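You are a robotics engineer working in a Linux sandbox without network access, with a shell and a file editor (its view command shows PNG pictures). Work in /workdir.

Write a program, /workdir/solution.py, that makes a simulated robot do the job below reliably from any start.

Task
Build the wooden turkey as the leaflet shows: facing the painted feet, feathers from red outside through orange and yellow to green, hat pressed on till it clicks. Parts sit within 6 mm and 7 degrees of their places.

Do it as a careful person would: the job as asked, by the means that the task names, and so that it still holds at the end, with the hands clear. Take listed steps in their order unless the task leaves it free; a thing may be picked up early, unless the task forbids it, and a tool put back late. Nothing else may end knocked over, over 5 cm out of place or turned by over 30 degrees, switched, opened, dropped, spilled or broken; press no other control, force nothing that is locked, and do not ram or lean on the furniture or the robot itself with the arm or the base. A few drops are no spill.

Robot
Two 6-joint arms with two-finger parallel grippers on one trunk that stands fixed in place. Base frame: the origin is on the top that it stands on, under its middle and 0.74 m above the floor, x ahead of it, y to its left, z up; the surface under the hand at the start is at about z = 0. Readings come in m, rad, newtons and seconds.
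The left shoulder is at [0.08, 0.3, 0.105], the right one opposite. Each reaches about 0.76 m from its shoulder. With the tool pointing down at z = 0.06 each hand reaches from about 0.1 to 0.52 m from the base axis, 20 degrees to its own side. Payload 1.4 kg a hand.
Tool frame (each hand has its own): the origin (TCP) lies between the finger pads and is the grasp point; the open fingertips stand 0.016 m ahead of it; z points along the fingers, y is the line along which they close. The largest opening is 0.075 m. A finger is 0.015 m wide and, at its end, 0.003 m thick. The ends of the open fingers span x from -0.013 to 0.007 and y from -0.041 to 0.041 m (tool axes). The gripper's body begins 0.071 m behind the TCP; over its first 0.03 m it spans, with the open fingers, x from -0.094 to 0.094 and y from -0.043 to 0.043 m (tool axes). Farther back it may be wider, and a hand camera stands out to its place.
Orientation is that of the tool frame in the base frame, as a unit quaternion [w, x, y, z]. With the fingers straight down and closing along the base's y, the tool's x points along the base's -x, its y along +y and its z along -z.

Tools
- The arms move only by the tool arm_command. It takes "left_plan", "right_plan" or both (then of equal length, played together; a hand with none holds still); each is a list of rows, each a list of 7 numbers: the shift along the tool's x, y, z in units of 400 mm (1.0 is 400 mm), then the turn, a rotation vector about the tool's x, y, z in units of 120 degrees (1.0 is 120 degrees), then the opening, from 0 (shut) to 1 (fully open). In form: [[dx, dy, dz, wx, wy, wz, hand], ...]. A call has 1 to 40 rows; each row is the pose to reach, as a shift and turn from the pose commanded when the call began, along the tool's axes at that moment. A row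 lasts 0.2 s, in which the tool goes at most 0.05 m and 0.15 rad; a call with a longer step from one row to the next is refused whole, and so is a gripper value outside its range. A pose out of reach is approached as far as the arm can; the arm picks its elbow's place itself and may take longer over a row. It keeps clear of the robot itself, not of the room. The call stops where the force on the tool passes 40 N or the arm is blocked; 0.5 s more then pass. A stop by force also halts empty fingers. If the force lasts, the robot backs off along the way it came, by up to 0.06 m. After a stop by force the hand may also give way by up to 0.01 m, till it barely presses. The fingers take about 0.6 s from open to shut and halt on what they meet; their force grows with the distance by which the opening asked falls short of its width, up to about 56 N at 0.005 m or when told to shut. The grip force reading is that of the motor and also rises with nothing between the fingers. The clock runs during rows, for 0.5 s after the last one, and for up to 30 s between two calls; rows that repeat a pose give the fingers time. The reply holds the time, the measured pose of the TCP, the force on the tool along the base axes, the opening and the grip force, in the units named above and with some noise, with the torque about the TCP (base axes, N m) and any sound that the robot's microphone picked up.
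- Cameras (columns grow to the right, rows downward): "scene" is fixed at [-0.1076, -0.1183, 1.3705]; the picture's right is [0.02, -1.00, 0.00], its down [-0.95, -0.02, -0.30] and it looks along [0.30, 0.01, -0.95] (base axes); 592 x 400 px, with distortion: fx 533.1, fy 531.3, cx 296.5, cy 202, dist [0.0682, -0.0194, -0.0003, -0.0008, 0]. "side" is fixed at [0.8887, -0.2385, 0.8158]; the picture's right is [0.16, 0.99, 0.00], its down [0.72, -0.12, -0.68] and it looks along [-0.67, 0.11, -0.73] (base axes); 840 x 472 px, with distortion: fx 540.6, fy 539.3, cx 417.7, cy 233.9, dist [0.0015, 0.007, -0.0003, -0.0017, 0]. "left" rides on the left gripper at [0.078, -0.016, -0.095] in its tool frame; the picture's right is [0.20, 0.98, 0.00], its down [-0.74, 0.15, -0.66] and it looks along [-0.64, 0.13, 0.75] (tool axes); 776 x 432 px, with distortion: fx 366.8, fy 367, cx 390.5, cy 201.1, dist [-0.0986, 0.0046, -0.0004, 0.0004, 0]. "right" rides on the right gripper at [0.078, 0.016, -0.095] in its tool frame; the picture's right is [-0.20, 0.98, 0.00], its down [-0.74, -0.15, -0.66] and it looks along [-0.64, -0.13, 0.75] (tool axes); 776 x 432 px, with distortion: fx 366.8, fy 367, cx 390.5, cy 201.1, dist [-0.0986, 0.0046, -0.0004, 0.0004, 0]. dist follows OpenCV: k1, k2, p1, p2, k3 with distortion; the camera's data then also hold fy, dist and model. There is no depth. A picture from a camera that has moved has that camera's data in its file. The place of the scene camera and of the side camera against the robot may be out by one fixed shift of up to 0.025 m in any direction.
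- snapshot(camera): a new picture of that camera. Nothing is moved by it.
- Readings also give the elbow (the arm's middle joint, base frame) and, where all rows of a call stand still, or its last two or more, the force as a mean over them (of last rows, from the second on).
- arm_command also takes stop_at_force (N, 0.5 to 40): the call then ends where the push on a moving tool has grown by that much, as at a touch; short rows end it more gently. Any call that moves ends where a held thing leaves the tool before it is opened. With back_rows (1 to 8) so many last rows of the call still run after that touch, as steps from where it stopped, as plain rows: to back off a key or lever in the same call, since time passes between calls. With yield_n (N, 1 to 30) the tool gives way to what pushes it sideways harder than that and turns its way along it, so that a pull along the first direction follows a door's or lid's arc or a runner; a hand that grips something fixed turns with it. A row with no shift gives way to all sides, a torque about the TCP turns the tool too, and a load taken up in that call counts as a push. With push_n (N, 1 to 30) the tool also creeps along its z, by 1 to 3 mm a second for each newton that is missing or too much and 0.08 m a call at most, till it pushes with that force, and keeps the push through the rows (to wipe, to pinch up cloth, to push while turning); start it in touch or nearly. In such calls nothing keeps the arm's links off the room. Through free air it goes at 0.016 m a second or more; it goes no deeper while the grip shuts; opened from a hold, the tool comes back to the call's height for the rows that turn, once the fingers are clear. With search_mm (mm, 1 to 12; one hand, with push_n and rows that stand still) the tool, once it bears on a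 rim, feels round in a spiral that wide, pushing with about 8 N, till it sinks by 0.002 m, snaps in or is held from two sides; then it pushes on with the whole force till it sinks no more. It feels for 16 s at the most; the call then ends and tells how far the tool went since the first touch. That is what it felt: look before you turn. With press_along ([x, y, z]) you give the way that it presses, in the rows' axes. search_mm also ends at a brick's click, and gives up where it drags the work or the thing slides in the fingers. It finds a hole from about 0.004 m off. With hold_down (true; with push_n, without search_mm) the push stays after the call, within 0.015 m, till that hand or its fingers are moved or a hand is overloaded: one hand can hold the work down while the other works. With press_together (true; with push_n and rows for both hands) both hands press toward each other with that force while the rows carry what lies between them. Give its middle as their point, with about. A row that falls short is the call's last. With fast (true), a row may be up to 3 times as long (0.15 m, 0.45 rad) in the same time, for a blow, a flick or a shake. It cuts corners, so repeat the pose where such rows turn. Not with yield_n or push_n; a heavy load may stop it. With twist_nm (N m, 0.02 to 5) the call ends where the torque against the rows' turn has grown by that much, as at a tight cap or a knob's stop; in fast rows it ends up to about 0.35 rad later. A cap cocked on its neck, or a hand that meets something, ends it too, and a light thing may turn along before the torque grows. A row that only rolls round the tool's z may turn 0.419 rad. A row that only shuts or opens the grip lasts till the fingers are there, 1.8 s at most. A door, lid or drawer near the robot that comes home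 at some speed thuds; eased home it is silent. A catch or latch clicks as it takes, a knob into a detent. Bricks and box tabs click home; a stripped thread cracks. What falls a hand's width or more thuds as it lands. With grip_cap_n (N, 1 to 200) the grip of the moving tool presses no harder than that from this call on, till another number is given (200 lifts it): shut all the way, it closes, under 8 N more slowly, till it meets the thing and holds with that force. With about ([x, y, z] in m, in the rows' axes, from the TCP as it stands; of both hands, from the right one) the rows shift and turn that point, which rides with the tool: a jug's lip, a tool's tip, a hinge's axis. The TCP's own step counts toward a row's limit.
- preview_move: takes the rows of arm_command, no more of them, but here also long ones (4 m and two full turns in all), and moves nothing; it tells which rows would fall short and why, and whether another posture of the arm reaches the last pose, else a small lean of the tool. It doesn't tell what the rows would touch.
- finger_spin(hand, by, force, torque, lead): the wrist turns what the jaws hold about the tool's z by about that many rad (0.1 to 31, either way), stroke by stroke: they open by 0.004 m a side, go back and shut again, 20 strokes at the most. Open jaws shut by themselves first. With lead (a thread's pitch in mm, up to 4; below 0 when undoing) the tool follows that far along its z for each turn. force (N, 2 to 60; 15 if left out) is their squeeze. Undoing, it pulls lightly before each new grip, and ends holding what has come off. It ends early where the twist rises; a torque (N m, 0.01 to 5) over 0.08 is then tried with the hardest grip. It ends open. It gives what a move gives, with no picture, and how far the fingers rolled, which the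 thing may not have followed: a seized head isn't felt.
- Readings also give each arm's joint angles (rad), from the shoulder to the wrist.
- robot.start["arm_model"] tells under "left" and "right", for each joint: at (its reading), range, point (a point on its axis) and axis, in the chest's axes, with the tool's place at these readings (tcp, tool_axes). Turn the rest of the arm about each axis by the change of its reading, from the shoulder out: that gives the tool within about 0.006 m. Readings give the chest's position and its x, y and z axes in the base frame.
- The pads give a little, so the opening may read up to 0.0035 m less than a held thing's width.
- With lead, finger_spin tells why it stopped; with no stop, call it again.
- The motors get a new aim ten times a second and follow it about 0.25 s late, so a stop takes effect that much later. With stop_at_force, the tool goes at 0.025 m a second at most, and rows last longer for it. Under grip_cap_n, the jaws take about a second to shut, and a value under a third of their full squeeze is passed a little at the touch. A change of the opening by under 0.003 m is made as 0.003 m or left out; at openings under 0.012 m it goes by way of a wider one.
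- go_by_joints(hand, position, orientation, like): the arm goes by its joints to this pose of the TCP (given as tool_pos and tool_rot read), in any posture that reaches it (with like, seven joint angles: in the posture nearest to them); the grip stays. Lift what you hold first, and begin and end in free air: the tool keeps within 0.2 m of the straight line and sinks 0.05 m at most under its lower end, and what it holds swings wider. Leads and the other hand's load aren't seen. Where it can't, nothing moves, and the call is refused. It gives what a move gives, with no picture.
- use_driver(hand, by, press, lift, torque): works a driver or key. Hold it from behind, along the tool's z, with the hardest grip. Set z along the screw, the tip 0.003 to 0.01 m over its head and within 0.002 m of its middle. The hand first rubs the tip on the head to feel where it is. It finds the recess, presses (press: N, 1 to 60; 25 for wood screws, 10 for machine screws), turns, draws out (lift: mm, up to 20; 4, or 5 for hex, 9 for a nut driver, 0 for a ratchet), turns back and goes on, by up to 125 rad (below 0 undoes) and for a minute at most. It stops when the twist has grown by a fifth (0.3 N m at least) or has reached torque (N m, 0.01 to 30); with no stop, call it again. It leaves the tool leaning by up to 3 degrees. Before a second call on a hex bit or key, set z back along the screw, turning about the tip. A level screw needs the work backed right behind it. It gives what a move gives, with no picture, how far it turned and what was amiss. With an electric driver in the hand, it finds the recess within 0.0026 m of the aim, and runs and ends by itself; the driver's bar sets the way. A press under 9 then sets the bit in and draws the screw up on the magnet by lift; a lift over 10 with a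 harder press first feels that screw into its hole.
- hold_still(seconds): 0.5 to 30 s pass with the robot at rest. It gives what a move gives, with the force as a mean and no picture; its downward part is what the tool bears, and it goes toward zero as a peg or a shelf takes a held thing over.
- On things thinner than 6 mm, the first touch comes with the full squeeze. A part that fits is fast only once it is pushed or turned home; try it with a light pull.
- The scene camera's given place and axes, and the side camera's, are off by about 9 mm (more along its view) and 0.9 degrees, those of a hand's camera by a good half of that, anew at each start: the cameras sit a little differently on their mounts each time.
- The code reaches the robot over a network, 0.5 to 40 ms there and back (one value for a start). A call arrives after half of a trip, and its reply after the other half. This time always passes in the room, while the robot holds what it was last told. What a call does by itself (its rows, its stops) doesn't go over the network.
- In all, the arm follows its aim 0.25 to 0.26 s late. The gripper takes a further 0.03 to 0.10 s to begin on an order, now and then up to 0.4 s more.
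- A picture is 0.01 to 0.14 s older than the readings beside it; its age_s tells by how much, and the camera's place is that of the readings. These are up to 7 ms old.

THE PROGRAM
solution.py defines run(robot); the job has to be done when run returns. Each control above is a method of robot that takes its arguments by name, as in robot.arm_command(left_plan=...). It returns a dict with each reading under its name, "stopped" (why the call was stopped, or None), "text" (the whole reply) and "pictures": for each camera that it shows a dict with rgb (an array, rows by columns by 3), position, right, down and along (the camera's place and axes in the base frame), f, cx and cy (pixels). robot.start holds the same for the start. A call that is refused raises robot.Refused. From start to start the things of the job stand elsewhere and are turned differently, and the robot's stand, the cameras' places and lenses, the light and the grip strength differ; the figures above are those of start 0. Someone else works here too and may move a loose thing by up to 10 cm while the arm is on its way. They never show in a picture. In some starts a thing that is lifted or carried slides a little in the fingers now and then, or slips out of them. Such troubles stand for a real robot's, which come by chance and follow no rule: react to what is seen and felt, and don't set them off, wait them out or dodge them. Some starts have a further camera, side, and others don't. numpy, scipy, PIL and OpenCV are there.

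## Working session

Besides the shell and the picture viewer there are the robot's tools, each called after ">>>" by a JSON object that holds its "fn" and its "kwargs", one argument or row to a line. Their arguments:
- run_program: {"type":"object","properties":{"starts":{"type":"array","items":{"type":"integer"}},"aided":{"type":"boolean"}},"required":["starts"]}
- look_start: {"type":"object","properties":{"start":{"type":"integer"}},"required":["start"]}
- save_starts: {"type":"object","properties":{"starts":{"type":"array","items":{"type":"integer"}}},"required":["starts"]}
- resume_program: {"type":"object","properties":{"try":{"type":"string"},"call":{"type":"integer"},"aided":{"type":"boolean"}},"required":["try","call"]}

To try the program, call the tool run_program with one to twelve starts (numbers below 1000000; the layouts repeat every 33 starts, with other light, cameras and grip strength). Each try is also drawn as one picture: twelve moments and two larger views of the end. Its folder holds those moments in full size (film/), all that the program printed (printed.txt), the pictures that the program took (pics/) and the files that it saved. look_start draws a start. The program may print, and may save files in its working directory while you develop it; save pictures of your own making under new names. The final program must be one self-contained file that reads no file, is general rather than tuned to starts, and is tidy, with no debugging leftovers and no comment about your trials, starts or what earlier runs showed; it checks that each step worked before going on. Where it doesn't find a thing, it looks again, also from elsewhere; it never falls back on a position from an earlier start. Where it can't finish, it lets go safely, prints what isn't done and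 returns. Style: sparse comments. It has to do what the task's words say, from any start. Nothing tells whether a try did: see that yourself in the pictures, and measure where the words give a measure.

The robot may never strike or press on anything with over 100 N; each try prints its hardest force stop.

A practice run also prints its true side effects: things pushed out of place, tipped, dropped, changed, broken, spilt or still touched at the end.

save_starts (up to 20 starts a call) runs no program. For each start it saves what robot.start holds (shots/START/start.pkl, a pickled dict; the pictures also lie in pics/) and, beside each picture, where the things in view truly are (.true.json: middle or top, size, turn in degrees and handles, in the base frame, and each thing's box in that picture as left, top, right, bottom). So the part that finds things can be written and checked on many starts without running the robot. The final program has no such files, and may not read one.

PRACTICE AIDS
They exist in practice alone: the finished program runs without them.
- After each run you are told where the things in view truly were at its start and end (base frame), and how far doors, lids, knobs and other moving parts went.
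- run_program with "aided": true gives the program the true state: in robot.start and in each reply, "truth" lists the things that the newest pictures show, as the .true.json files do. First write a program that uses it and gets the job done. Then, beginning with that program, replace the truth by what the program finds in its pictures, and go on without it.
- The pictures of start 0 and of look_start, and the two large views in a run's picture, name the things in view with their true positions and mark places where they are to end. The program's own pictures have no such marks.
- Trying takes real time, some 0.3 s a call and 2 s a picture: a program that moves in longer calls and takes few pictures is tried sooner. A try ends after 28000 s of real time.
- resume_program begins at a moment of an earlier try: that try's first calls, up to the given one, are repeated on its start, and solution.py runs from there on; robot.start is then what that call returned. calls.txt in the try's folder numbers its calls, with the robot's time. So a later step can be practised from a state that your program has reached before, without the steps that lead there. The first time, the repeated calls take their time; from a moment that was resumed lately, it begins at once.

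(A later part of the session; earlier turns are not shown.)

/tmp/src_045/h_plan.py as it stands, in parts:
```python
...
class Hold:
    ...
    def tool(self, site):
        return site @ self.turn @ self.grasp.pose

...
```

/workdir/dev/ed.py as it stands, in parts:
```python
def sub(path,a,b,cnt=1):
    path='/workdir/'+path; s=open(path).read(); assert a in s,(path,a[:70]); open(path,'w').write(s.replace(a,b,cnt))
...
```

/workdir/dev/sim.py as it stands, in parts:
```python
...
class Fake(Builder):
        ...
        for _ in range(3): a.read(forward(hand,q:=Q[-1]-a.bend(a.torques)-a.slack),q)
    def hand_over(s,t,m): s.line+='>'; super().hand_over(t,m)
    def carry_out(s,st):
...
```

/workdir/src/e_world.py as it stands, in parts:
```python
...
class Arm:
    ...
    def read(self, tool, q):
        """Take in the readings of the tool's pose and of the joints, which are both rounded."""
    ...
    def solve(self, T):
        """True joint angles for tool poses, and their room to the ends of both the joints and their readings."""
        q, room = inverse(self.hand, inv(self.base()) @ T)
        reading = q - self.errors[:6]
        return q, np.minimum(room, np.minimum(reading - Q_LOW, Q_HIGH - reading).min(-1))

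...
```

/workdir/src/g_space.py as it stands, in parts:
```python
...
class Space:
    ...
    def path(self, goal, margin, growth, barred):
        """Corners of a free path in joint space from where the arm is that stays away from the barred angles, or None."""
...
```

View /tmp/m.jpg

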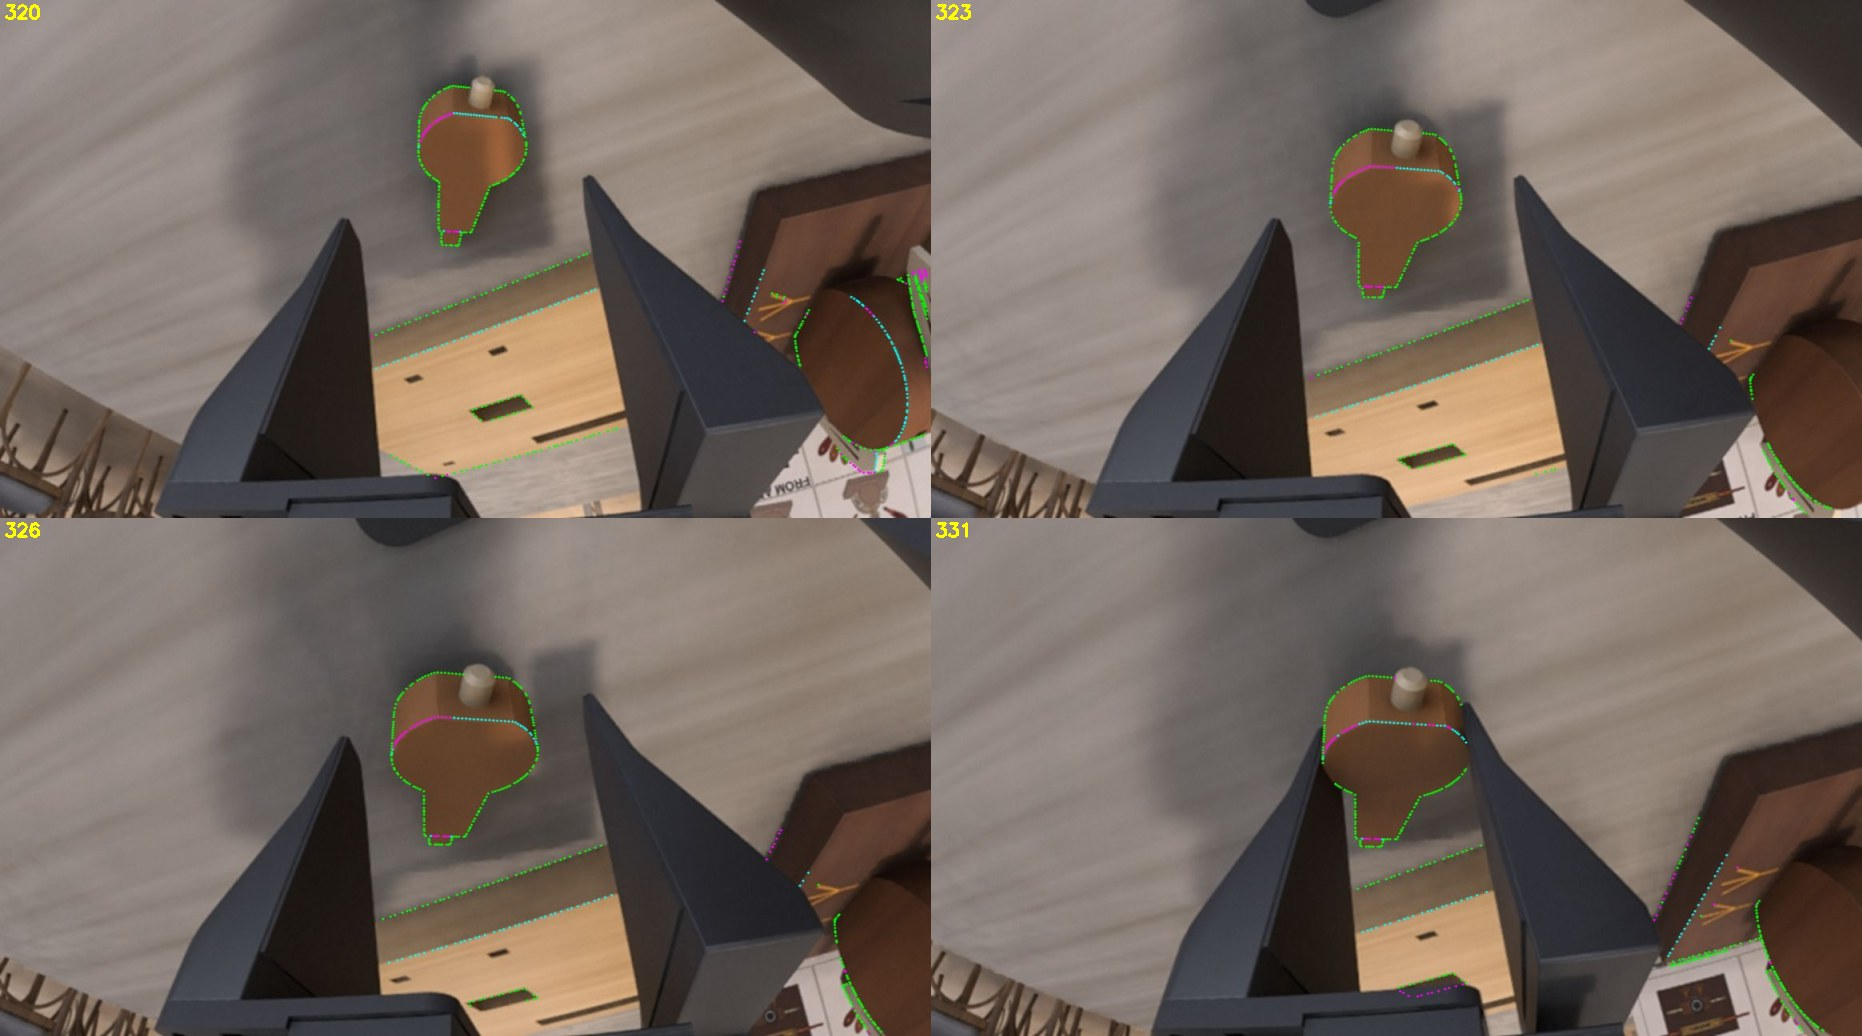

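```bash
cd /workdir; sed -n 85,230p src/c_kit.py; cat src/h_plan.py
```

```text
        s.mark(socket, oblong(10.1, 7), -1)
    return s.done(7)


def head_shape():
    top = math.degrees(math.acos(18.4 / 21))
    s = Shape().add(plate(arc(21, 52, top, 360 - top, 31), 15.8), "head").add(plate(mirrored([(7.9, 0), (10.6, 35)]), 15.8), "head")
    s.add(tenon(9, 6, 20.4), "head").add(drum((4, 70.4), (4, 79.5), count=16), "head", seen=False)
    s.add(box((-5, 5), [-7.9], (42, 52)) + [(0, -18, 47)], "yellow", seen=False)
    s.add(box((-3, 3), (-7.9, -9.5), (24, 42)), "red", seen=False)
    for x in (-7.5, 7.5):
        s.mark(face(-7.9), np.array(arc(4.7, 57, 0, 330, 12)) + [x, 0], 1, 2.5)
    return s.done(4)


def wing_shape():
    outline = [(-5.2, 0), (-9.7, 4.7), (-12.8, 8.6), (-11.9, 22.8), (0, 31.8), (20.2, 32.4), (45.8, 24.1), (61.3, 12.4),
               (51.1, 4.8), (30.1, 0)]
    s = Shape().add(plate(outline, 6), "wing").add(tenon(9, 6, 20.7), "wing")
    for y in (-3, 3):
        for low, high, tip in ((22.9, 25.8, (50, 15.9)), (14.8, 17.7, (55.5, 12.3)), (6.9, 9.7, (60, 8.7))):
            s.mark(face(y), [(3.9, low), (3.9, high), tip], -1, 2)
    return s.done(4)


def hat_shape():
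    rings = (14.6, 3), (13.8, 11.3), (12, 29.7)
    s = Shape().add(drum((22, 0), (22, 3))).add(drum(*rings[:2]), "yellow").add(drum(*rings[1:]))
    for ring, other in itertools.permutations(np.array(drum(ring)) / 1000 for ring in rings[:2]):
        for a, b, inward in zip(ring, np.roll(ring, -1, 0), other - ring):
            normal = unit((a + b) * [1, 1, 0])
            s.edge(a, b, normal, normal, inward, inward, MARK, PAINTS.index("yellow"), 1)
    return s.done(4)


def feather_shape(paint):
    vane = mirrored([(3.7, 0), (13, 56), (16.3, 82), (16.3, 96.4), (13.2, 110.5), (7.2, 121), (0, 126)])
    s = Shape().add(plate(vane, 5.9), paint).add(tenon(9, 5.9, 16), paint)
    for y in (-2.95, 2.95):
        s.mark(face(y), stroke((0, 15.8), (0, 86.7), 1.9), 1).mark(face(y), mirrored([(0, 86.7), (5, 99.4), (0, 115)]), 1, 4)
    return s.done(5)


def leaflet_shape():
    s = Shape().add([(x, y + d, z) for x in (-210, 210) for y, z in ((-96, 6), (53, 265)) for d in (0, 1.5)], "paper")
    return s.add(box((-205, 205), (-90, 97), [0]) + box((-150, 150), (46, 50), [245]), "grey", seen=False).done()


class Grasp:
    """A pose of the tool on a part, with the part's width there and a cost for how poorly it holds."""

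    def __init__(self, T, width, cost, shallow=False):
        self.pose, self.width, self.cost, self.shallow = T, width, cost, shallow


def pinches(closing, width, spots, angles, both=False, short=0, shallow=False):
    """Grasps that close along an axis of the part and come in at these angles about it. spots: x, z and a cost."""
    straight = np.cross(closing, -Y if closing[1] == 0 else X)
    straight = straight * (-1 if straight[2] > 0 else 1)
    return [Grasp(frame([x / 1000, 0, z / 1000], rot(closing * a) @ straight, closing * way) @ pose(-Z * short / 1000),
                  width / 1000, cost, shallow)
            for x, z, cost in spots for a in np.radians(angles) for way in ((1, -1) if both else (1,))]


def flat_pinches(closing, width, spots, thickness, both=False):
    """Grasps across a plate that lies on a top, with the fingertips nearly down to its far face."""
    return [g for a in around(45) for g in pinches(
        closing, width, [(x, z, cost + abs(a) / 60) for x, z, cost in spots], [a - 90, a + 90], both,
        15.4 - (thickness / 2 - 1.9 - 6.6 * abs(math.sin(rad(a)))) / math.cos(rad(a)), thickness < 10)]


def rim_pinches(width, radius, height, depths, angles):
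    return [g for a in angles for depth, cost in depths for g in pinches(
        Y, width, [((radius - depth) * math.sin(rad(a)), height + (radius - depth) * math.cos(rad(a)), cost)], [a])]


def around(limit, size=15):
    return np.arange(-limit, limit + 1, size)


def lying(shape, R):
    """The shape's pose on a level top when it is turned by R, its middle over the origin."""
    middle = R @ shape.middle
    return pose([-middle[0], -middle[1], -(shape.corners @ R.T)[:, 2].min()], R)


class Kind:
    """What is known beforehand of one sort of thing. Its tenon is so long and goes so deep into its socket."""

    def __init__(self, shape, tenon=0, depth=0, mass=0.01, grasps=(), turns=1, tilts=(0,), wobble=0.3):
        self.shape, self.tenon, self.depth, self.mass, self.wobble = shape, tenon / 1000, depth / 1000, mass, wobble
        self.paint = shape.solids[0].paint
        self.turns = [turn(Z, 2 * math.pi * k / turns) for k in range(turns)]
        self.rests = [lying(shape, rot(X * rad(t)) if np.isscalar(t) else rot(np.radians(t))) for t in tilts]
        self.grasps = [g for g in grasps if self.fits(g)]

    def fits(self, grasp):
        shapes = hand_shapes("left", grasp.pose, grasp.width + 0.002)[:7]
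        return min(self.shape.distance(apply(T, s.probes)).min() - (0.004 if s is PALM else 0) for s, T in shapes) > 0

    def home(self, mouth):
        return mouth @ pose(Z * (self.tenon - self.depth))


TAIL_GRASPS = rim_pinches(24, 65, 35, [(58, 0.2), (42, 0), (26, 0.05), (10, 0.3)], around(90))
BODY_GRASPS = (rim_pinches(36, 50, 42, [(56, 0.2), (40, 0), (24, 0.05), (10, 0.3)], around(105))
               + pinches(X, 40, [(0, -8.5, 1.0), (0, -11.5, 1.2)], [-135, -120, -105, -90, 90, 105, 120, 135]))
WING_GRASPS = (pinches(Y, 6, [(-3, 19, 0.1), (4, 21, 0), (18, 20, 0.2), (33, 17, 0.5), (48, 14, 0.7)], around(165), both=True)
               + pinches(Z, 32.4, [(15, 16.2, 0.6)], [-120, -90, -60, 60, 90, 120], both=True)
               + flat_pinches(Z, 32.4, [(15, 16.2, 0.8)], 6, both=True) + flat_pinches(X, 9, [(0, -12, 1.0)], 6, both=True))
HEAD_GRASPS = (pinches(Y, 16, [(0, 69, 0.4), (13, 54, 0.4), (-13, 54, 0.4), (0, 10, 0.3)], around(135), both=True)
               + pinches(X, 19.5, [(0, 14, 0.2)], around(135), both=True)
               + flat_pinches(X, 19.5, [(0, 14, 0.3)], 15.8, both=True)
               + [g for a in around(40, 20) for closing in [rot(Y * rad(a)) @ X] for g in
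                  pinches(closing, 42, [(0, 52, 0.1 + abs(a) / 200)], around(135), both=True)
                  + flat_pinches(closing, 42, [(0, 52, 0.2 + abs(a) / 200)], 17.8, both=True)])
HAT_GRASPS = ([g for a in around(105, 7.5) for g in pinches(Y, 27.5, [(0, 25 - max(abs(a) - 45, 0) / 15, 0)], [a])]
              + pinches(Y, 44, [(0, 1.5, 0.8)], 180 + around(45), short=9))
FEATHER_GRASPS = (pinches(Y, 6, [(0, 114, 0.3), (0, 98, 0.15), (0, 82, 0.05), (0, 66, 0), (0, 42, 0.15), (0, 20, 0.3)], around(135))
                  + pinches(X, 32.6, [(0, 89, 0.3)], around(135)) + pinches(X, 32.6, [(0, 94, 0.5)], around(135), short=6)
                  + pinches(X, 28.8, [(0, 58, 0.5)], around(135)) + pinches(X, 22.5, [(0, 42, 0.5)], around(135))
                  + flat_pinches(X, 32.6, [(0, 89, 0.8)], 5.9) + flat_pinches(X, 9, [(0, -8, 1.2)], 5.9))

HEAD_TILTS = (-90, 77.5) + tuple((x, way * y, 0) for x, y in ((74.6, 37.1), (49, 63), (0, 76.5)) for way in SIDES)

KINDS = {
    "stand": Kind(stand_shape()),
    "rack": Kind(rack_shape(), turns=2),
    "quiver": Kind(Shape().add(box((-105, 105), (-65, 65), (0, 22)), "pine").done(), turns=2),
    "leaflet": Kind(leaflet_shape()),
    "tail": Kind(tail_shape(), 14, 14, 0.17, TAIL_GRASPS, 2, (0, 90)),
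    "body": Kind(body_shape(), 14, 14, 0.17, BODY_GRASPS, 2, (0, 90), 1.0),
    "wing": Kind(wing_shape(), 20.7, 19.2, 0.01, WING_GRASPS, 1, (90, -90), 1.0),
    "head": Kind(head_shape(), 20.4, 19.1, 0.02, HEAD_GRASPS, 1, HEAD_TILTS, 6.0),
    "hat": Kind(hat_shape(), 9, 8.6, 0.01, HAT_GRASPS, 24, (0, 180, 110.5)),
    **{paint: Kind(feather_shape(paint), 16, 19.3, 0.01, FEATHER_GRASPS, 2, (90,), 1.5) for paint in FEATHERS}}

# Where a part stands in another thing; that thing's symmetry gives the rest.
SOCKETS = {
    "rack": [("tail", at(-40, 75, 26)), ("wing", at(30, -75, 26)), ("wing", at(-30, -75, 26) @ HALF_TURN),
             ("body", at(0, 0, 26)), ("head", at(85, 75, 26)), ("head", at(85, 75, 26) @ HALF_TURN)],
    "quiver": [("feather", at(x, y, 21)) for y, xs in ((-45, (-54, 0, 54)), (45, (-81, -27, 27, 81))) for x in xs],
    "stand": [("tail", TAIL_SLOT), ("body", BODY_SLOT)],
    "body": [("wing", KINDS["wing"].home(WING_SOCKETS[0])), ("head", KINDS["head"].home(NECK_SOCKET))],
    "head": [("hat", KINDS["hat"].home(HAT_SEAT))],
    "tail": [("feather", KINDS["red"].home(FAN_SOCKETS[k])) for k in range(4)]}
from g_space import *

# ---------------------------------------------------------------- choosing grasps

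STANDOFF = 0.055
HOVER = 0.014
POKE_HEIGHT = 0.05
HANDOVER_COST = 1.6
HANDOVER_GAPE = 0.02
HAT_FORCES = range(6, 37, 3)
SQUARE = [(np.eye(4), 0)]
ASKEW = SQUARE + [(pose(-0.003 * Z, rot(axis * rad(a * way))), a / 10) for axis, a in ((X, 7), (X, 14), (Z, 18)) for way in (1, -1)]


def squeeze_cost(room, clear):
    """Cost of little room to the joints' ends and little clearance; infinite where there is too little."""
    cost = (np.maximum(0.3 - room, 0) / 0.2) ** 2 + (np.maximum(0.008 - clear, 0) / 0.005) ** 2
    return np.where((room > 0.03) & (clear > 0.0012), cost, np.inf)


class Hold:
    """One way for a hand to hold a part at a site: the tool stands at site @ turn @ grasp, and comes and goes by back."""

    def __init__(self, hand, grasp, turn, cost, opening=OPENING, back=None):
        self.hand, self.grasp, self.turn, self.cost, self.opening, self.back = hand, grasp, turn, cost, opening, back

    def tool(self, site):
        return site @ self.turn @ self.grasp.pose

    def key(self):
        return self.hand, self.grasp


class Site:
    """A pose where a part stands or is to stand, and the straight way out of it."""

    def __init__(self, thing, T, socket=None, seating=False):
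        self.thing, self.pose, self.seating = thing, T, seating
        self.axis = Z if socket is None else socket[:3, 2]
        self.rise = 0.012 if socket is None else max(thing.kind.tenon, thing.kind.depth) + HOVER
        self.force = 24 if seating and thing.name == "hat" else 0


def site_of(thing):
    return Site(thing, thing.pose(), thing.parent and thing.parent.pose() @ thing.socket)


def holds(world, site, hand, grasps, grace=0.0, skews=SQUARE):
    """The ways in which the hand can reach a site with these grasps, take or leave the part and go, cheapest first."""
    thing, arm = site.thing, world.arms[hand]
    space = Space(world, hand, alone=True, ignore=[thing])
    options = [Hold(hand, g, t @ g.pose @ skew_ @ inv(g.pose), g.cost + cost) for g in grasps for t in thing.kind.turns for skew_, cost in skews]
    tools = np.array([h.tool(site.pose) for h in options])
    stages = [arm.solve(shifted(tools, site.axis * site.rise * s)) for s in (0, 0.5, 1)]
    room = np.min([r for _, r in stages], 0) + 20 * grace
    if site.force:
        pressed = stages[0][0] + joint_loads(arm.frames(stages[0][0]), site.pose[:3, 3], -site.force * site.axis) / STIFFNESS
        room = np.minimum(room, np.minimum(pressed - Q_LOW, Q_HIGH - pressed).min(1) + 0.1)
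    slant = (1 + tools[:, :3, 2] @ site.axis) * (0.9 if site.seating else 0.3)
    out = []
    for width in {g.width for g in grasps}:
        k = np.flatnonzero((room > 0.03) & [h.grasp.width == width for h in options])
        clear = np.full(len(k), 0.012)
        for Q, _ in stages:
            if len(k):
                clear = np.minimum(clear, space.of_arm(Q[k], width, 0.012) + grace)
                k, clear = k[clear > 0.0012], clear[clear > 0.0012]
        best = np.full(len(k), np.inf)
        for gape in (0.03, 0.016, 0.008) + ((0.004,) if site.seating else ()):
            opening = min(width + gape, OPENING)
            for way, length in ((0, STANDOFF), (1, STANDOFF), (0, 0.6 * STANDOFF), (6, STANDOFF), (1, 0.6 * STANDOFF)):
                j = np.flatnonzero(best > squeeze_cost(room[k], clear) + 1.0)
                if not len(j):
                    continue
                T = tools[k[j]]
                back = unit(-T[:, :3, 2] + way * 1.5 * site.axis) * length
                solved = [arm.solve(shifted(T, back * s)) for s in (0, 0.3, 0.6, 1)]
                free = space.of_arm(np.concatenate([q for q, _ in solved]), opening, 0.012, [(thing.shape, site.pose, -0.002)])
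                free = free.reshape(4, -1).min(0) + grace
                costs = squeeze_cost(np.minimum(room[k[j]], solved[-1][1] + 0.06 + 20 * grace), np.minimum(clear[j], free))
                costs += 0.1 * min(way, 2) + 10 * (STANDOFF - length) + 8 * (0.03 - gape)
                for i, cost, b in zip(j, costs, back):
                    if cost < best[i]:
                        best[i], options[k[i]].opening, options[k[i]].back = cost, opening, b
        k, best = k[np.isfinite(best)], best[np.isfinite(best)]
        if len(k):
            leaving = arm.solve(shifted(tools[k], np.array([options[i].back for i in k])))[0]
            crowd = space.from_rests(np.concatenate([stages[0][0][k], stages[2][0][k], leaving]), 0.06).reshape(-1, 3, len(k)).min(1).max(0)
            for i, cost in zip(k[crowd > 0.01], (best + ((0.06 - crowd) / 0.018) ** 2)[crowd > 0.01]):
                options[i].cost += cost + slant[i] + world.ill_fame(hand, tools[i])
                out.append(options[i])
    return sorted(out, key=lambda h: h.cost)


class Meeting:
    """A pose of the part at which one hand passes it to the other."""

    def __init__(self, site, giver, taker):
        self.site, self.giver, self.taker = site, giver, taker


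def coming(hand, T, width):
    """The open gripper's shapes on its way to the poses T."""
    backed = np.concatenate([T @ pose(-Z * d) for d in (0, 0.02, 0.04)])
    return slackened(hand_shapes(hand, backed, min(width + HANDOVER_GAPE, OPENING)))


def apart(hold, others):
    """Clearance between a gripper and others of one width on the same part, whichever of the two comes or goes."""
    hand, width = others[0].hand, others[0].grasp.width
    T = inv(np.array([h.tool(np.eye(4)) for h in others])) @ hold.tool(np.eye(4))
    shut = {h: slackened(hand_shapes(h, np.eye(4), w)) for h, w in ((hand, width), (hold.hand, hold.grasp.width))}
    out = clearance(slackened(hand_shapes(hand, inv(T), width)), shut[hold.hand], 0.012)
    for mover, poses, held_width in ((hand, inv(T), width), (hold.hand, T, hold.grasp.width)):
        k = np.flatnonzero(out > 0.003)
        if len(k):
            moving = clearance(coming(mover, poses[k], held_width), shut[other_hand(mover)], 0.012)
            out[k] = np.minimum(out[k], moving.reshape(3, -1).min(0))
    return out


def meeting(world, thing, giver, taker):
    """A pose of the part that both hands reach well, or None."""
    count, rng = 3000, world.rng
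    sites = np.tile(np.eye(4), (count, 1, 1))
    sites[:, :3, :3] = Rotation.random(count, rng).as_matrix()
    sites[:, :3, 3] = rng.uniform([0.2, -0.14, 0.2], [0.46, 0.14, 0.42], (count, 3))
    k, room, angles = np.arange(count), np.full(count, 0.45), {}
    for hold in (giver, taker):
        for back in (0, STANDOFF):
            q, r = world.arms[hold.hand].solve(hold.tool(sites[k]) @ pose(-Z * back))
            angles[hold.hand, back] = np.zeros((count, 6))
            angles[hold.hand, back][k], room[k] = q, np.minimum(room[k], r)
            k = k[room[k] > 0.1]
    k = k[np.argsort(-room[k] + 0.3 * sites[k, 2, 3])[:14]]
    if not len(k):
        return None
    clear = np.full(len(k), 0.025)
    for hold, other in ((giver, taker), (taker, giver)):
        space = Space(world, hold.hand, alone=True, ignore=[thing])
        standing = slackened(space.other.shapes(angles[other.hand, 0][k]))
        for back in (0, STANDOFF):
            Q = angles[hold.hand, back][k]
            clear = np.minimum(clear, space.of_arm(Q, hold.grasp.width + HANDOVER_GAPE, 0.025))
            clear = np.minimum(clear, clearance(slackened(space.arm.shapes(Q))[8:], standing, 0.025))
        clear = np.minimum(clear, clearance([(thing.shape, sites[k], 0)], space.obstacles() + standing[8:], 0.025))
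    best = np.argmax(np.minimum(clear, 0.02) * 20 + room[k] - 9 * (clear < 0.01))
    return Meeting(sites[k[best]], giver, taker) if clear[best] >= 0.01 else None


def partners(thing, hold, grasps):
    """Holds of the other hand to or from which the part can be passed, turned against this one, each at that cost."""
    hold, turns = Hold(hold.hand, hold.grasp, np.eye(4), 0), thing.kind.turns[::max(1, len(thing.kind.turns) // 4)]
    options = [Hold(other_hand(hold.hand), g, t, g.cost + HANDOVER_COST) for g in grasps for t in turns
               if (t @ g.pose)[:3, 2] @ hold.grasp.pose[:3, 2] < 0.5]
    for width in {h.grasp.width for h in options}:
        group = [h for h in options if h.grasp.width == width]
        for partner, clear in zip(group, apart(hold, group)):
            partner.cost += float(squeeze_cost(1, clear - 0.002))
    return [h for h in options if np.isfinite(h.cost)]


class Route:
    """How a part gets from a first hold, through any meetings of the hands, to the hold that sets it in."""

    def __init__(self, cost, thing, first, meetings, last):
        self.cost, self.thing, self.first, self.meetings, self.last = cost, thing, first, meetings, last


def route(world, starts, ends):
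    """The cheapest route found from any of the starts (pairs of part and hold) to any of the ends, or None."""
    firsts = {}
    for thing, hold in sorted(starts, key=lambda s: s[1].cost):
        firsts.setdefault(hold.key(), (thing, hold))
    if not firsts:
        return None
    sample, heap, settled, order = starts[0][0], [], set(), itertools.count()
    grasps = {hand: list(dict.fromkeys(sample.kind.grasps + [g for h, g in firsts if h == hand])) for hand in HANDS}
    ranked, seconds = [hold for _, hold in firsts.values()], {}
    for hold in ranked[:4] + ranked[4::len(ranked) // 8 + 1]:
        for partner in partners(sample, hold, grasps[other_hand(hold.hand)]):
            seconds.setdefault(partner.key(), hold.cost + partner.cost - partner.grasp.cost)
    hands = {hand for hand, _ in firsts}

    def push(cost, hold, taker, meetings, last):
        """Queue a hold with the cost from it to the end, by that and a guess at the cost of getting to it."""
        first, entry = firsts.get(hold.key()), (cost, hold, taker, meetings, last)
        if first:
            heapq.heappush(heap, (cost + first[1].cost - hold.grasp.cost, next(order), first, entry))
        guess = seconds.get(hold.key(), ranked[0].cost + HANDOVER_COST * (2.6 if hold.hand in hands else 3.3))
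        heapq.heappush(heap, (cost + guess, next(order), None, entry))

    for end in ends:
        push(end.cost, end, None, [], end)
    effort = 0
    while heap and effort < 300:
        total, _, first, (cost, hold, taker, meetings, last) = heapq.heappop(heap)
        if hold.key() in settled and not first:
            continue
        effort += 1
        if taker:
            taker = Hold(taker.hand, taker.grasp, inv(hold.turn), 0, min(taker.grasp.width + HANDOVER_GAPE, OPENING))
            meetings = [meeting(world, sample, Hold(hold.hand, hold.grasp, np.eye(4), 0), taker)] + meetings
        if None in meetings:
            continue
        if first:
            return Route(total, *first, meetings, last)
        settled.add(hold.key())
        for giver in partners(sample, hold, grasps[other_hand(hold.hand)]):
            push(cost + giver.cost, giver, hold, meetings, last)
    return None


def pushed(shape, T, point, way):
    """The poses through which a loose part goes when a point of it is pushed along a level way."""
    gyration, poses = 0.75 * shape.radius, [T]
    for share in np.arange(8) / 8:
        middle = apply(poses[-1], shape.middle)
        lever = np.cross(Z, point + share * way - middle) / gyration
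        slip = (way - lever * (lever @ way) / (1 + lever @ lever)) / 8
        poses.append(pose(middle + slip, rot(Z * (lever @ slip) / gyration)) @ pose(-middle) @ poses[-1])
    return np.array(poses)


def settled(thing, T):
    """The pose at rest on the table that is nearest to T."""
    up = max((T[:3, :3] @ (rest @ t)[2, :3] for rest in thing.kind.rests for t in thing.kind.turns), key=lambda v: v[2])
    R = rot(unit(np.cross(up, Z)) * math.acos(min(up[2], 1))) @ T[:3, :3]
    return shifted(lying(thing.shape, R), apply(T, thing.shape.middle) * [1, 1, 0])


def poke(world, thing, hand, point, way):
    """The tool's pose from which the shut fingers can come down beside a point of a part and push it, or None."""
    arm, rng, tools = world.arms[hand], world.rng, []
    for depth in np.repeat([0.008, 0.003, -0.002], 25):
        down = unit(rng.normal(size=3) * [0.25, 0.25, 0] - Z)
        tip = np.append((point - 0.018 * unit(way))[:2], max(point[2] - depth, 0.002) + 0.007 * math.hypot(*down[:2]))
        tools.append(frame(tip - 0.0154 * down, down, rng.normal(size=3)))
    tools, space = np.array(tools), Space(world, hand, alone=True, ignore=[thing])
    for offset in (0 * Z, 0.02 * Z, POKE_HEIGHT * Z, 0.4 * way, 0.7 * way, way + 0.018 * unit(way), way + POKE_HEIGHT * Z):
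        Q, room = arm.solve(shifted(tools, offset))
        tools, Q = tools[room > 0.15], Q[room > 0.15]
        if len(tools):
            tools = tools[space.of_arm(Q, 0, 0.01, [] if offset[:2].any() else [(thing.shape, thing.pose(), 0.004)]) > 0.0012]
        if not len(tools):
            return None
    return tools[np.argmin(tools[:, 2, 3] + 0.1 * tools[:, 2, 2])]


def shove(world, thing):
    """A push that leaves a loose part freer, best where it can be gripped: hand, tool pose, way and the part's pose after it."""
    T, rng, options, pushes = thing.pose(), world.rng, [], []
    points, others = apply(T, thing.shape.probes), Space(world, "left", alone=True, ignore=[thing]).obstacles()[1:]
    for _ in range(300):
        way = rot(Z * rng.uniform(0, 2 * math.pi)) @ X
        lane = points[np.abs((points - rng.choice(points)) @ np.cross(Z, way)) < 0.005]
        front = lane[lane @ way < (lane @ way).min() + 0.004]
        point, way = front[front[:, 2].argmin()], way * rng.uniform(0.025, 0.07)
        poses = pushed(thing.shape, T, point, way)
        poses = np.concatenate([poses, [settled(thing, poses[-1])]])
        clear = clearance([(thing.shape, poses, 0)], others)
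        if clear[:-1].min() > min(clear[0], 0.003) - 0.001:
            end = poses[-1 if clear[-1] > 0 else -2]
            reach = min(np.linalg.norm((apply(end, thing.shape.middle) - foot - 0.27 * X)[:2]) for foot in FOOT.values())
            options.append((0.3 * reach - max(clear[-1], 0) + 0.03 * rng.random(), point, way, end))
    for _, point, way, end in sorted(options, key=lambda o: o[0]):
        for hand in sorted(HANDS, key=lambda h: np.linalg.norm(point - FOOT[h])):
            tool = poke(world, thing, hand, point, way)
            if tool is not None:
                grips = [h for taker in HANDS for h in holds(world, Site(thing, end), taker, thing.kind.grasps)]
                pushes.append((sum(math.exp(-h.cost / 2) for h in grips), hand, tool, way, end))
                break
        if len(pushes) == 25:
            break
    return max(pushes, key=lambda p: p[0])[1:] if pushes else None


class Step:
    """One step of the leaflet: a kind of part goes into a socket of another."""

    def __init__(self, world, name, owner, mouth):
        self.world, self.name, self.kind, self.owner = world, name, KINDS[name], owner
        self.socket, self.failures = self.kind.home(mouth), 0

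    def pose(self):
        return self.owner.pose() @ self.socket

    def nearest_turn(self, thing):
        """The symmetric turn by which a part's axes differ from those of its place."""
        return min(self.kind.turns, key=lambda t: gap(self.pose() @ t, thing.pose())[1])

    def part(self):
        """The part that stands in this socket the right way round, if any."""
        for thing in self.world.named(self.name):
            if thing.known() and thing.parent is self.owner:
                distance, angle = gap(self.pose() @ self.nearest_turn(thing), thing.pose())
                if gap(thing.socket, self.socket)[0] < 0.004 and distance < 0.025 and angle < 1:
                    return thing
        return None

    def ends(self, thing, hand, grasps, grace=0.0):
        return holds(self.world, Site(thing, self.pose(), self.pose(), True), hand, grasps, grace)

    def route_from_rest(self, parts):
        """The best route for one of these parts from where it is; fingers may come askew to a loose one if need be."""
        ends = [h for hand in HANDS for h in self.ends(parts[0], hand, self.kind.grasps)]
        best = None
        for grace, skews in ((0, SQUARE), (0, ASKEW), (0.002, ASKEW)):
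            if best is None or best.first.cost > 2.5 and not grace:
                starts = [(t, h) for t in parts for hand in HANDS
                          for h in holds(self.world, site_of(t), hand, self.kind.grasps, grace, SQUARE if t.parent else skews)]
                best = route(self.world, starts, ends) or best
        return best

    def route_from_hand(self, arm):
        thing = arm.held
        actual = Grasp(inv(thing.local), arm.grasp.width, arm.grasp.cost)
        start = [(thing, Hold(arm.hand, actual, np.eye(4), actual.cost))]
        direct = self.ends(thing, arm.hand, [actual]) or self.ends(thing, arm.hand, [actual], 0.002)
        return route(self.world, start, direct + [h for hand in HANDS for h in self.ends(thing, hand, self.kind.grasps)])


def build_steps(world):
    stand, tail, body, head = (world.named(n)[0] for n in ("stand", "tail", "body", "head"))
    steps = [("tail", stand, TAIL_SLOT), ("body", stand, BODY_SLOT)] + [("wing", body, s) for s in WING_SOCKETS]
    steps += [("head", body, NECK_SOCKET), ("hat", head, HAT_SEAT)]
    steps += [(FEATHERS[3 - abs(k)], tail, FAN_SOCKETS[k]) for k in (-3, 3, -2, 2, -1, 1, 0)]
    return [Step(world, *s) for s in steps]
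```

```bash
cd /workdir; cat runs/04[2456]*/log.txt | grep "> hand_over" | sed 's/.*call [0-9]* \([a-z]*\) to.*site \[\(.*\)\]/\1 \2/' | python3 -c "
import sys,numpy as np,collections
d=collections.defaultdict(list)
for l in sys.stdin:
    n,*v=l.split(); d[n].append(list(map(float,v)))
for n,v in d.items():
    v=np.array(v); print(n,len(v),np.percentile(v,[10,50,90],axis=0).T.round().tolist())
"; ls runs | grep -c "^04[2456]"; cat src/g_space.py
```

```text
wing 72 [[257.0, 351.0, 441.0], [-84.0, 36.0, 100.0], [264.0, 351.0, 410.0]]
red 56 [[297.0, 387.0, 448.0], [-84.0, 18.0, 99.0], [219.0, 318.0, 396.0]]
head 35 [[276.0, 376.0, 432.0], [-88.0, -15.0, 47.0], [211.0, 322.0, 401.0]]
orange 40 [[306.0, 364.0, 445.0], [-73.0, 15.0, 118.0], [235.0, 330.0, 402.0]]
body 5 [[380.0, 413.0, 437.0], [-86.0, -60.0, 72.0], [225.0, 280.0, 349.0]]
green 22 [[265.0, 386.0, 440.0], [-49.0, 13.0, 102.0], [259.0, 343.0, 400.0]]
hat 6 [[324.0, 394.0, 437.0], [-114.0, 8.0, 37.0], [277.0, 339.0, 374.0]]
yellow 19 [[275.0, 372.0, 420.0], [-119.0, -7.0, 85.0], [275.0, 342.0, 389.0]]
35
from f_find import *

# ---------------------------------------------------------------- free space and paths

SLAB = lump(box((-2000, 2000), (-2000, 2000), (-500, 0)))
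SLACKS = (0, 0, 0.001, 0.001, 0.003, 0.003, 0.005, 0.006, 0.008, 0.01, 0.01)
FAR = 0.03
PARKED = np.array([0, -0.75, 1.85, 1.2, 0, 0])
RESTS = np.array([PARKED, [0, -0.35, 1.0, 0.4, 0, 0], [0.7, -0.75, 1.85, 1.2, 0, 0], [1.5, 0.1, 0.9, 0.4, 0, 0]])


def clearance(movers, obstacles, cap=FAR):
    """Least distance, up to cap, for each of n moments. Both lists hold (shape, pose, slack); movers have n poses."""
    out = np.full(len(movers[0][1]), cap)
    to_local = inv(np.array([np.broadcast_to(T, movers[0][1].shape) for _, T, _ in obstacles])
                   if any(T.ndim == 3 for _, T, _ in obstacles) else np.array([T[None] for _, T, _ in obstacles]))
    middles, halves, slacks = (np.array(c)[:, None] for c in zip(*[(s.middle, s.half, k) for s, _, k in obstacles]))
    for shape, T, slack in movers:
        centre = T[:, :3, :3] @ shape.middle + T[:, :3, 3]
        local = (to_local[..., :3, :3] @ centre[..., None])[..., 0] + to_local[..., :3, 3]
        apart = np.linalg.norm(np.maximum(np.abs(local - middles) - halves, 0), axis=-1) - shape.radius - slack - slacks
        for m in np.flatnonzero((apart < out).any(1)):
            n = np.flatnonzero((apart[m] < out) & (out > -0.004))
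            if len(n):
                M = (to_local[m, n] if to_local.shape[1] > 1 else to_local[m]) @ T[n]
                points = shape.probes @ np.swapaxes(M[:, :3, :3], 1, 2) + M[:, None, :3, 3]
                both = slack + slacks[m, 0]
                out[n] = np.minimum(out[n], obstacles[m][0].distance(points, cap + both).min(1) - both)
    return out


def slackened(shapes, extra=0.0):
    return [(s, T, k + extra) for (s, T), k in zip(shapes, SLACKS)]


class Space:
    """Where one arm is free to be. The other arm counts where it stands, unless alone is set."""

    def __init__(self, world, hand, alone=False, ignore=()):
        self.world, self.arm = world, world.arms[hand]
        self.other = other = world.arms[other_hand(hand)]
        self.things = [t for t in world.known() if t is not self.arm.held and t not in ignore and not (alone and t is other.held)]
        sides = np.concatenate([apply(t.pose(), t.shape.corners)[:, 1] for t in world.known() if t.looks and not t.parent] + [[0.345, -0.8]])
        self.edges = sides.min() - 0.1, sides.max() + 0.08
        self.fixed = [(SLAB, np.eye(4), 0), (POLE, np.eye(4), 0.012), (FOOT_SHAPE, other.foot.local, 0.005),
                      (SLAB, frame(self.edges[0] * Y, Y, Z), 0), (SLAB, frame(self.edges[1] * Y, -Y, Z), 0),
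                      (SLAB, frame(-0.25 * X, X, Z), 0)]
        if not alone:
            self.fixed += slackened(other.shapes(), 0.002)

    def obstacles(self, without=()):
        return self.fixed + [(t.shape, t.pose(), 0.012 if t.name == "leaflet" else 0) for t in self.things if t not in without]

    def of_arm(self, Q, width, cap=FAR, extra=()):
        """Clearance of the arm at true joint angles Q from the room, and from itself as the robot reckons it."""
        out = clearance(slackened(arm_shapes(self.arm.hand, self.arm.frames(Q), width)), self.obstacles() + list(extra), cap)
        frames = link_frames(self.arm.hand, Q - self.arm.errors[:6])
        shapes = slackened(arm_shapes(self.arm.hand, frames, width))
        own = [(LINK_SHAPES[1], frames[:, 1], -0.004), (FOOT_SHAPE, pose(FOOT[self.arm.hand]), 0.011)]
        out = np.minimum(out, clearance(shapes[:8] + shapes[10:], own, cap) + 0.003)
        out = np.minimum(out, clearance(shapes[7:8], [(LINK_SHAPES[2], frames[:, 2], -0.015)], cap) + 0.003)
        ahead = (frames[:, 4, :2, 3] - FOOT[self.arm.hand][:2]) * np.column_stack([np.cos(Q[:, 0]), np.sin(Q[:, 0])])
        return np.where(ahead.sum(1) > 0.05, out, -1)

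    def of_load(self, Q, shape, local, cap=FAR):
        frames = self.arm.frames(Q)
        own = [(LINK_SHAPES[i], frames[:, i], 0) for i in (1, 2)] + [(FOOT_SHAPE, self.arm.foot.local, 0)]
        load = [(shape, frames[:, 6] @ local, 0)]
        return np.minimum(clearance(load, self.obstacles(), cap), clearance(load, own, cap))

    def at(self, Q, cap=FAR):
        out, held = self.of_arm(Q, self.arm.width, cap), self.arm.held
        return out if held is None else np.minimum(out, self.of_load(Q, held.shape, held.local, cap))

    def from_other(self, Q, cap):
        """Clearance from the other arm's links."""
        return clearance(slackened(self.arm.shapes(Q)), slackened(self.other.shapes())[6:], cap)

    def rests(self):
        """The postures in which the other arm can wait."""
        rests = RESTS * [Q_SIGN[self.arm.hand][0], 1, 1, 1, 1, 1]
        return rests[(Space(self.world, self.other.hand, alone=True).at(rests) > 0.02) | (rests[:, 0] == 0)]

    def from_rests(self, Q, cap):
        """Clearance from the other arm in each of its waiting postures."""
        shapes = slackened(self.arm.shapes(Q))
        return np.array([clearance(shapes, slackened(self.other.shapes(rest)), cap) for rest in self.rests])

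    def path(self, goal, margin, growth, barred):
        """Corners of a free path in joint space from where the arm is that stays away from the barred angles, or None."""
        start, rng = self.arm.angles(), self.world.rng
        ends = np.array([start, goal])
        offsets = self.arm.errors[:6]
        low, high = Q_LOW + np.maximum(offsets, 0) + 0.06, Q_HIGH + np.minimum(offsets, 0) - 0.06
        low[2] = CRANK + 0.5
        rules = [(self.at, margin, growth), (self.from_other, 3 * margin, 1.25 * growth)]
        rules += [(lambda Q, cap, q=q: np.minimum(sweep(Q - q), cap), 0.12, 0.3) for q in barred]
        rules = [(measure, wanted, slope, measure(ends, wanted) - 0.0015) for measure, wanted, slope in rules]

        def reach(a, b):
            """The share of the way from a to b that is free; near the ends, less clearance will do."""
            Q = between(a, b)
            for part in np.array_split(np.arange(len(Q)), len(Q) // 25 + 1):
                gone = sweep(Q[part, None] - ends)
                blocked = np.any([measure(Q[part], wanted + 0.001) < np.minimum((at_ends + slope * gone).min(1), wanted)
                                  for measure, wanted, slope, at_ends in rules], 0)
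                if blocked.any():
                    return max(part[blocked.argmax()] - 2, 0) / len(Q)
            return 1.0

        def shorten(corners):
            out = corners[:1]
            while len(corners) > 1:
                k = next(k for k in range(len(corners) - 1, 0, -1) if k == 1 or reach(corners[0], corners[k]) == 1)
                corners = corners[k:]
                out.append(corners[0])
            return out

        if reach(start, goal) == 1:
            return [start, goal]
        trees = [[[start]], [[goal]]]
        for attempt in range(400):
            grown, met = trees[attempt % 2], trees[1 - attempt % 2]
            aim = self.escape(grown[0][0], attempt // 2, low, high)
            if aim is None:
                mix = rng.uniform(0, 1, 6)
                aim = np.clip(mix * start + (1 - mix) * goal + rng.normal(size=6) * (0.3 + attempt / 250) - 0.3 * np.eye(6)[1], low, high)
            branch = grown[0] if attempt < 10 else min(grown, key=lambda b: sweep(b[-1] - aim))
            share = reach(branch[-1], aim)
            if share * sweep(aim - branch[-1]) < 0.02:
                continue
            branch = branch + [branch[-1] + share * (aim - branch[-1])]
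            grown.append(branch)
            for other in sorted(met, key=lambda b: sweep(b[-1] - branch[-1]))[:2]:
                if reach(branch[-1], other[-1]) == 1:
                    corners = branch + other[::-1]
                    return shorten(corners if attempt % 2 == 0 else corners[::-1])
        return None

    def escape(self, q, attempt, low, high):
        """Likely first moves out of a tight place."""
        if attempt in (0, 3):
            return np.clip(q - np.eye(6)[1] * (0.5 + 0.1 * attempt), low, high)
        if attempt in (1, 2, 4):
            T = self.arm.frames(q)[6]
            out, room = self.arm.solve(shifted(T, 0.08 * {1: Z, 2: -T[:3, 2], 4: unit(FOOT[self.arm.hand] * Y - T[:3, 3] * Y) + Z / 2}[attempt]))
            return np.clip(out, low, high) if room > -0.3 else None
        return None


def sweep(change):
    """About how far parts of the arm move for a change of the joint angles."""
    return np.linalg.norm(change * [0.5, 0.5, 0.45, 0.3, 0.25, 0.16], axis=-1)


def between(a, b, spacing=0.014):
    return np.linspace(a, b, int(sweep(b - a) / spacing) + 2)
```

```bash
cd /workdir; rm -rf /tmp/src_046; cp -r src /tmp/src_046; python3 - <<'E'
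import sys; sys.path.insert(0,'dev')
from ed import *
sub('src/h_plan.py','''    """A pose of the part that both hands reach well, or None."""
    count, rng = 3000, world.rng''','''    """A pose of the part that both hands reach well, low so that it cannot fall far, or None."""
    count, rng = 4000, world.rng''')
sub('src/h_plan.py','''rng.uniform([0.2, -0.14, 0.2], [0.46, 0.14, 0.42], (count, 3))''','''rng.uniform([0.22, -0.14, 0.13], [0.46, 0.14, 0.42], (count, 3))''')
sub('src/h_plan.py','''    k = k[np.argsort(-room[k] + 0.3 * sites[k, 2, 3])[:14]]
    if not len(k):
        return None
    clear = np.full(len(k), 0.025)
''','''    merit = room - 1.5 * sites[:, 2, 3]
    k = np.union1d(k[np.argsort(-merit[k])[:16]], k[np.argsort(-room[k])[:8]])
    if not len(k):
        return None
    clear = np.full(len(k), 0.025)
''')
sub('src/h_plan.py','''    best = np.argmax(np.minimum(clear, 0.02) * 20 + room[k] - 9 * (clear < 0.01))''','''    best = np.argmax(25 * clear + merit[k] - 9 * (clear < 0.01))''')
s=open('dev/sim.py').read()
s=s.replace("def hand_over(s,t,m): s.line+='>'; super().hand_over(t,m)","def hand_over(s,t,m): s.line+='>'+(f'{m.site[2,3]*100:.0f}/{min(float(s.arms[h.hand].solve(h.tool(m.site))[1]) for h in (m.giver,m.taker))*100:.0f}' if os.environ.get('H') else ''); super().hand_over(t,m)")
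open('dev/sim.py','w').write(s)
E
cd dev; export H=1 OMP_NUM_THREADS=1 OPENBLAS_NUM_THREADS=1; (python3 sim.py 0 6 11 14 16 &  python3 sim.py 5 2 12 15 17; wait)
```

```text
 5 (0.34,-0.22,-177) ta bo wi wi>38/35>34/41 he>23/46 ha re>15/45>24/47 re>15/41>33/48 or or ye ye gr  32s sweep 69
 0 (0.33,-0.11, 173) ta bo wi wi>31/49>23/35 he ha re>37/63>35/33 re or or ye ye gr  37s sweep 67
 6 (0.36,-0.16, 128) ta bo wi wi>24/30>24/37 he ha re re or or ye ye gr  32s sweep 59
 2 (0.37,-0.12,   2) ta bo wi>30/42>33/58 wi he>14/22 ha re re>22/52>20/51 or or ye ye gr  53s sweep 64
11 (0.36,-0.20,  -8) ta bo wi>32/42>37/56 wi he>14/19>27/40 ha re re>36/44>37/34 or or>22/30>41/50>31/31 ye ye gr  62s sweep 73
12 (0.38,-0.15, 118) ta bo wi>20/34>30/18 wi he ha re re or or ye ye gr>18/24  54s sweep 63
15 (0.41,-0.08,-150) ta bo wi wi>27/45>26/35 he ha re>31/46>23/50 re or or ye ye gr  32s sweep 62
14 (0.21,-0.06,  71) ta bo wi>32/36>40/64 wi he>37/23 ha re>22/40 re or>37/56>37/56 or ye>31/34>30/24 ye gr>17/50>16/43  73s sweep 75
17 (0.28,-0.17, 162) ta bo wi wi>26/35>28/39 he ha>31/51>27/24 re>42/12 re or or ye ye gr  39s sweep 72
16 (0.24,-0.11, -32) ta bo wi>27/48>31/44 wi he>34/39>25/38 ha re>20/31>29/14 re>33/46 or or>37/31>29/49 ye ye gr  65s sweep 71
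```

```bash
cd /workdir; sed -i 's/merit = room - 1.5 \* sites/merit = room - 1.2 * sites/' src/h_plan.py; grep -v "fingers [lr]" runs/046_start104/log.txt | sed -n '/SHIFT 312/,/SHIFT 341/p' | cut -c1-220 | head -40; dev/M 046_start104 2 0.8 312 315 331 337
```

```text
  SHIFT 312 stand on table [ 0.   6.3 -0. ] 3deg
  look 312 left head+(93/87,169,s0,x1) [4 seen]
    tip call 312 [4.2 0.2 1.5] rot [ 2.6  2.1 -3.4] sd [2.4 3.9 0.7] F [1.0, 0.0, 1.0]
    tip call 314 [ 1.3 -0.5  1.2] rot [-0.1  0.1 -0.4] sd [2.6 4.  1.3] F [0.5, 0.4, 0.7]
  SHIFT 315 stand on table [ 4.3  8.9 -0.1] 4deg
  look 315 left head+(96/90,169,s0,x0) [4 seen]
    tip call 315 [0.8 2.5 2.3] rot [ 3.2 -1.8 -4.5] sd [3.2 4.7 0.6] F [0.5, 0.4, 0.7]
    tip call 317 [0.5 0.  2.2] rot [ 0.  -0.1 -0.1] sd [3.3 4.7 1.3] F [0.5, -0.7, 1.4]
  look 318 left rack?(54/54,28,s2,x0) head+(94/91,169,s0,x0) [4 seen]
    tip call 318 [-0.8 -0.8  2.5] rot [0.7 1.1 0.3] sd [0.7 1.4 0.3] F [0.5, -0.7, 1.4]
    tip call 320 [-1.5  1.1  2.4] rot [1.  0.7 0.1] sd [0.9 1.4 0.6] F [-1.2, 2.9, -0.3]
    tip call 324 [-0.6  2.3  2.8] rot [ 1.3  0.5 -0.2] sd [1.  1.4 0.8] F [-1.4, 1.3, 0.3]
    tip call 328 [-1.4  2.5  2.8] rot [ 1.4  0.6 -0.3] sd [1.1 1.5 1.1] F [-2.4, 2.5, 0.7]
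  SHIFT 331 stand on table [-2.1 -7.5  0.7] 3deg
  look 331 left head+(93/90,172,s6,x1) [4 seen]
    tip call 331 [-2.5 -0.9 11.1] rot [-0.9  1.4  2.6] sd [0.9 1.5 0.5] F [-1.3, 0.7, 0.2]
 > helper_view call 331
    tip call 335 [0.2 0.6 2.5] rot [ 0.3 -0.1  0. ] sd [1.3 1.6 1.1] F [0.0, -0.4, 1.1]
  look 336 left head+(92/87,169,s0,x1) [4 seen]
  SHIFT 337 stand on table [-1.  -8.6 -0.5] 3deg
  look 337 right stand+(36/36,141,s1,x33)(77/75,154,s3,x49)(80/80,154,s15,x3) tail+(15/11,148,s2,x8)(96/76,143,s1,x6)(96/75,143,s3,x2) body+(58/57,99,s2,x23)(75/70,131,s2,x7)(73/70,113,s4,x2) wing+(23/19,22,s3,x6)(98/98,
    tip call 337 [-5.2  2.   0.6] rot [-3.8 -2.6  4.1] sd [0.9 1.1 0.4] F [0.0, -0.4, 1.1]
    tip call 339 [-0.5 -0.1  1.5] rot [-0.3 -0.  -0. ] sd [1.4 1.3 1.3] F [-0.6, 0.0, 1.6]
  SHIFT 340 stand on table [ 2.8  7.1 -0.1] 4deg
  look 340 left head+(94/88,169,s0,x0) [4 seen]
  SHIFT 341 stand on table [-2.1 -6.7 -0.1] 4deg
```

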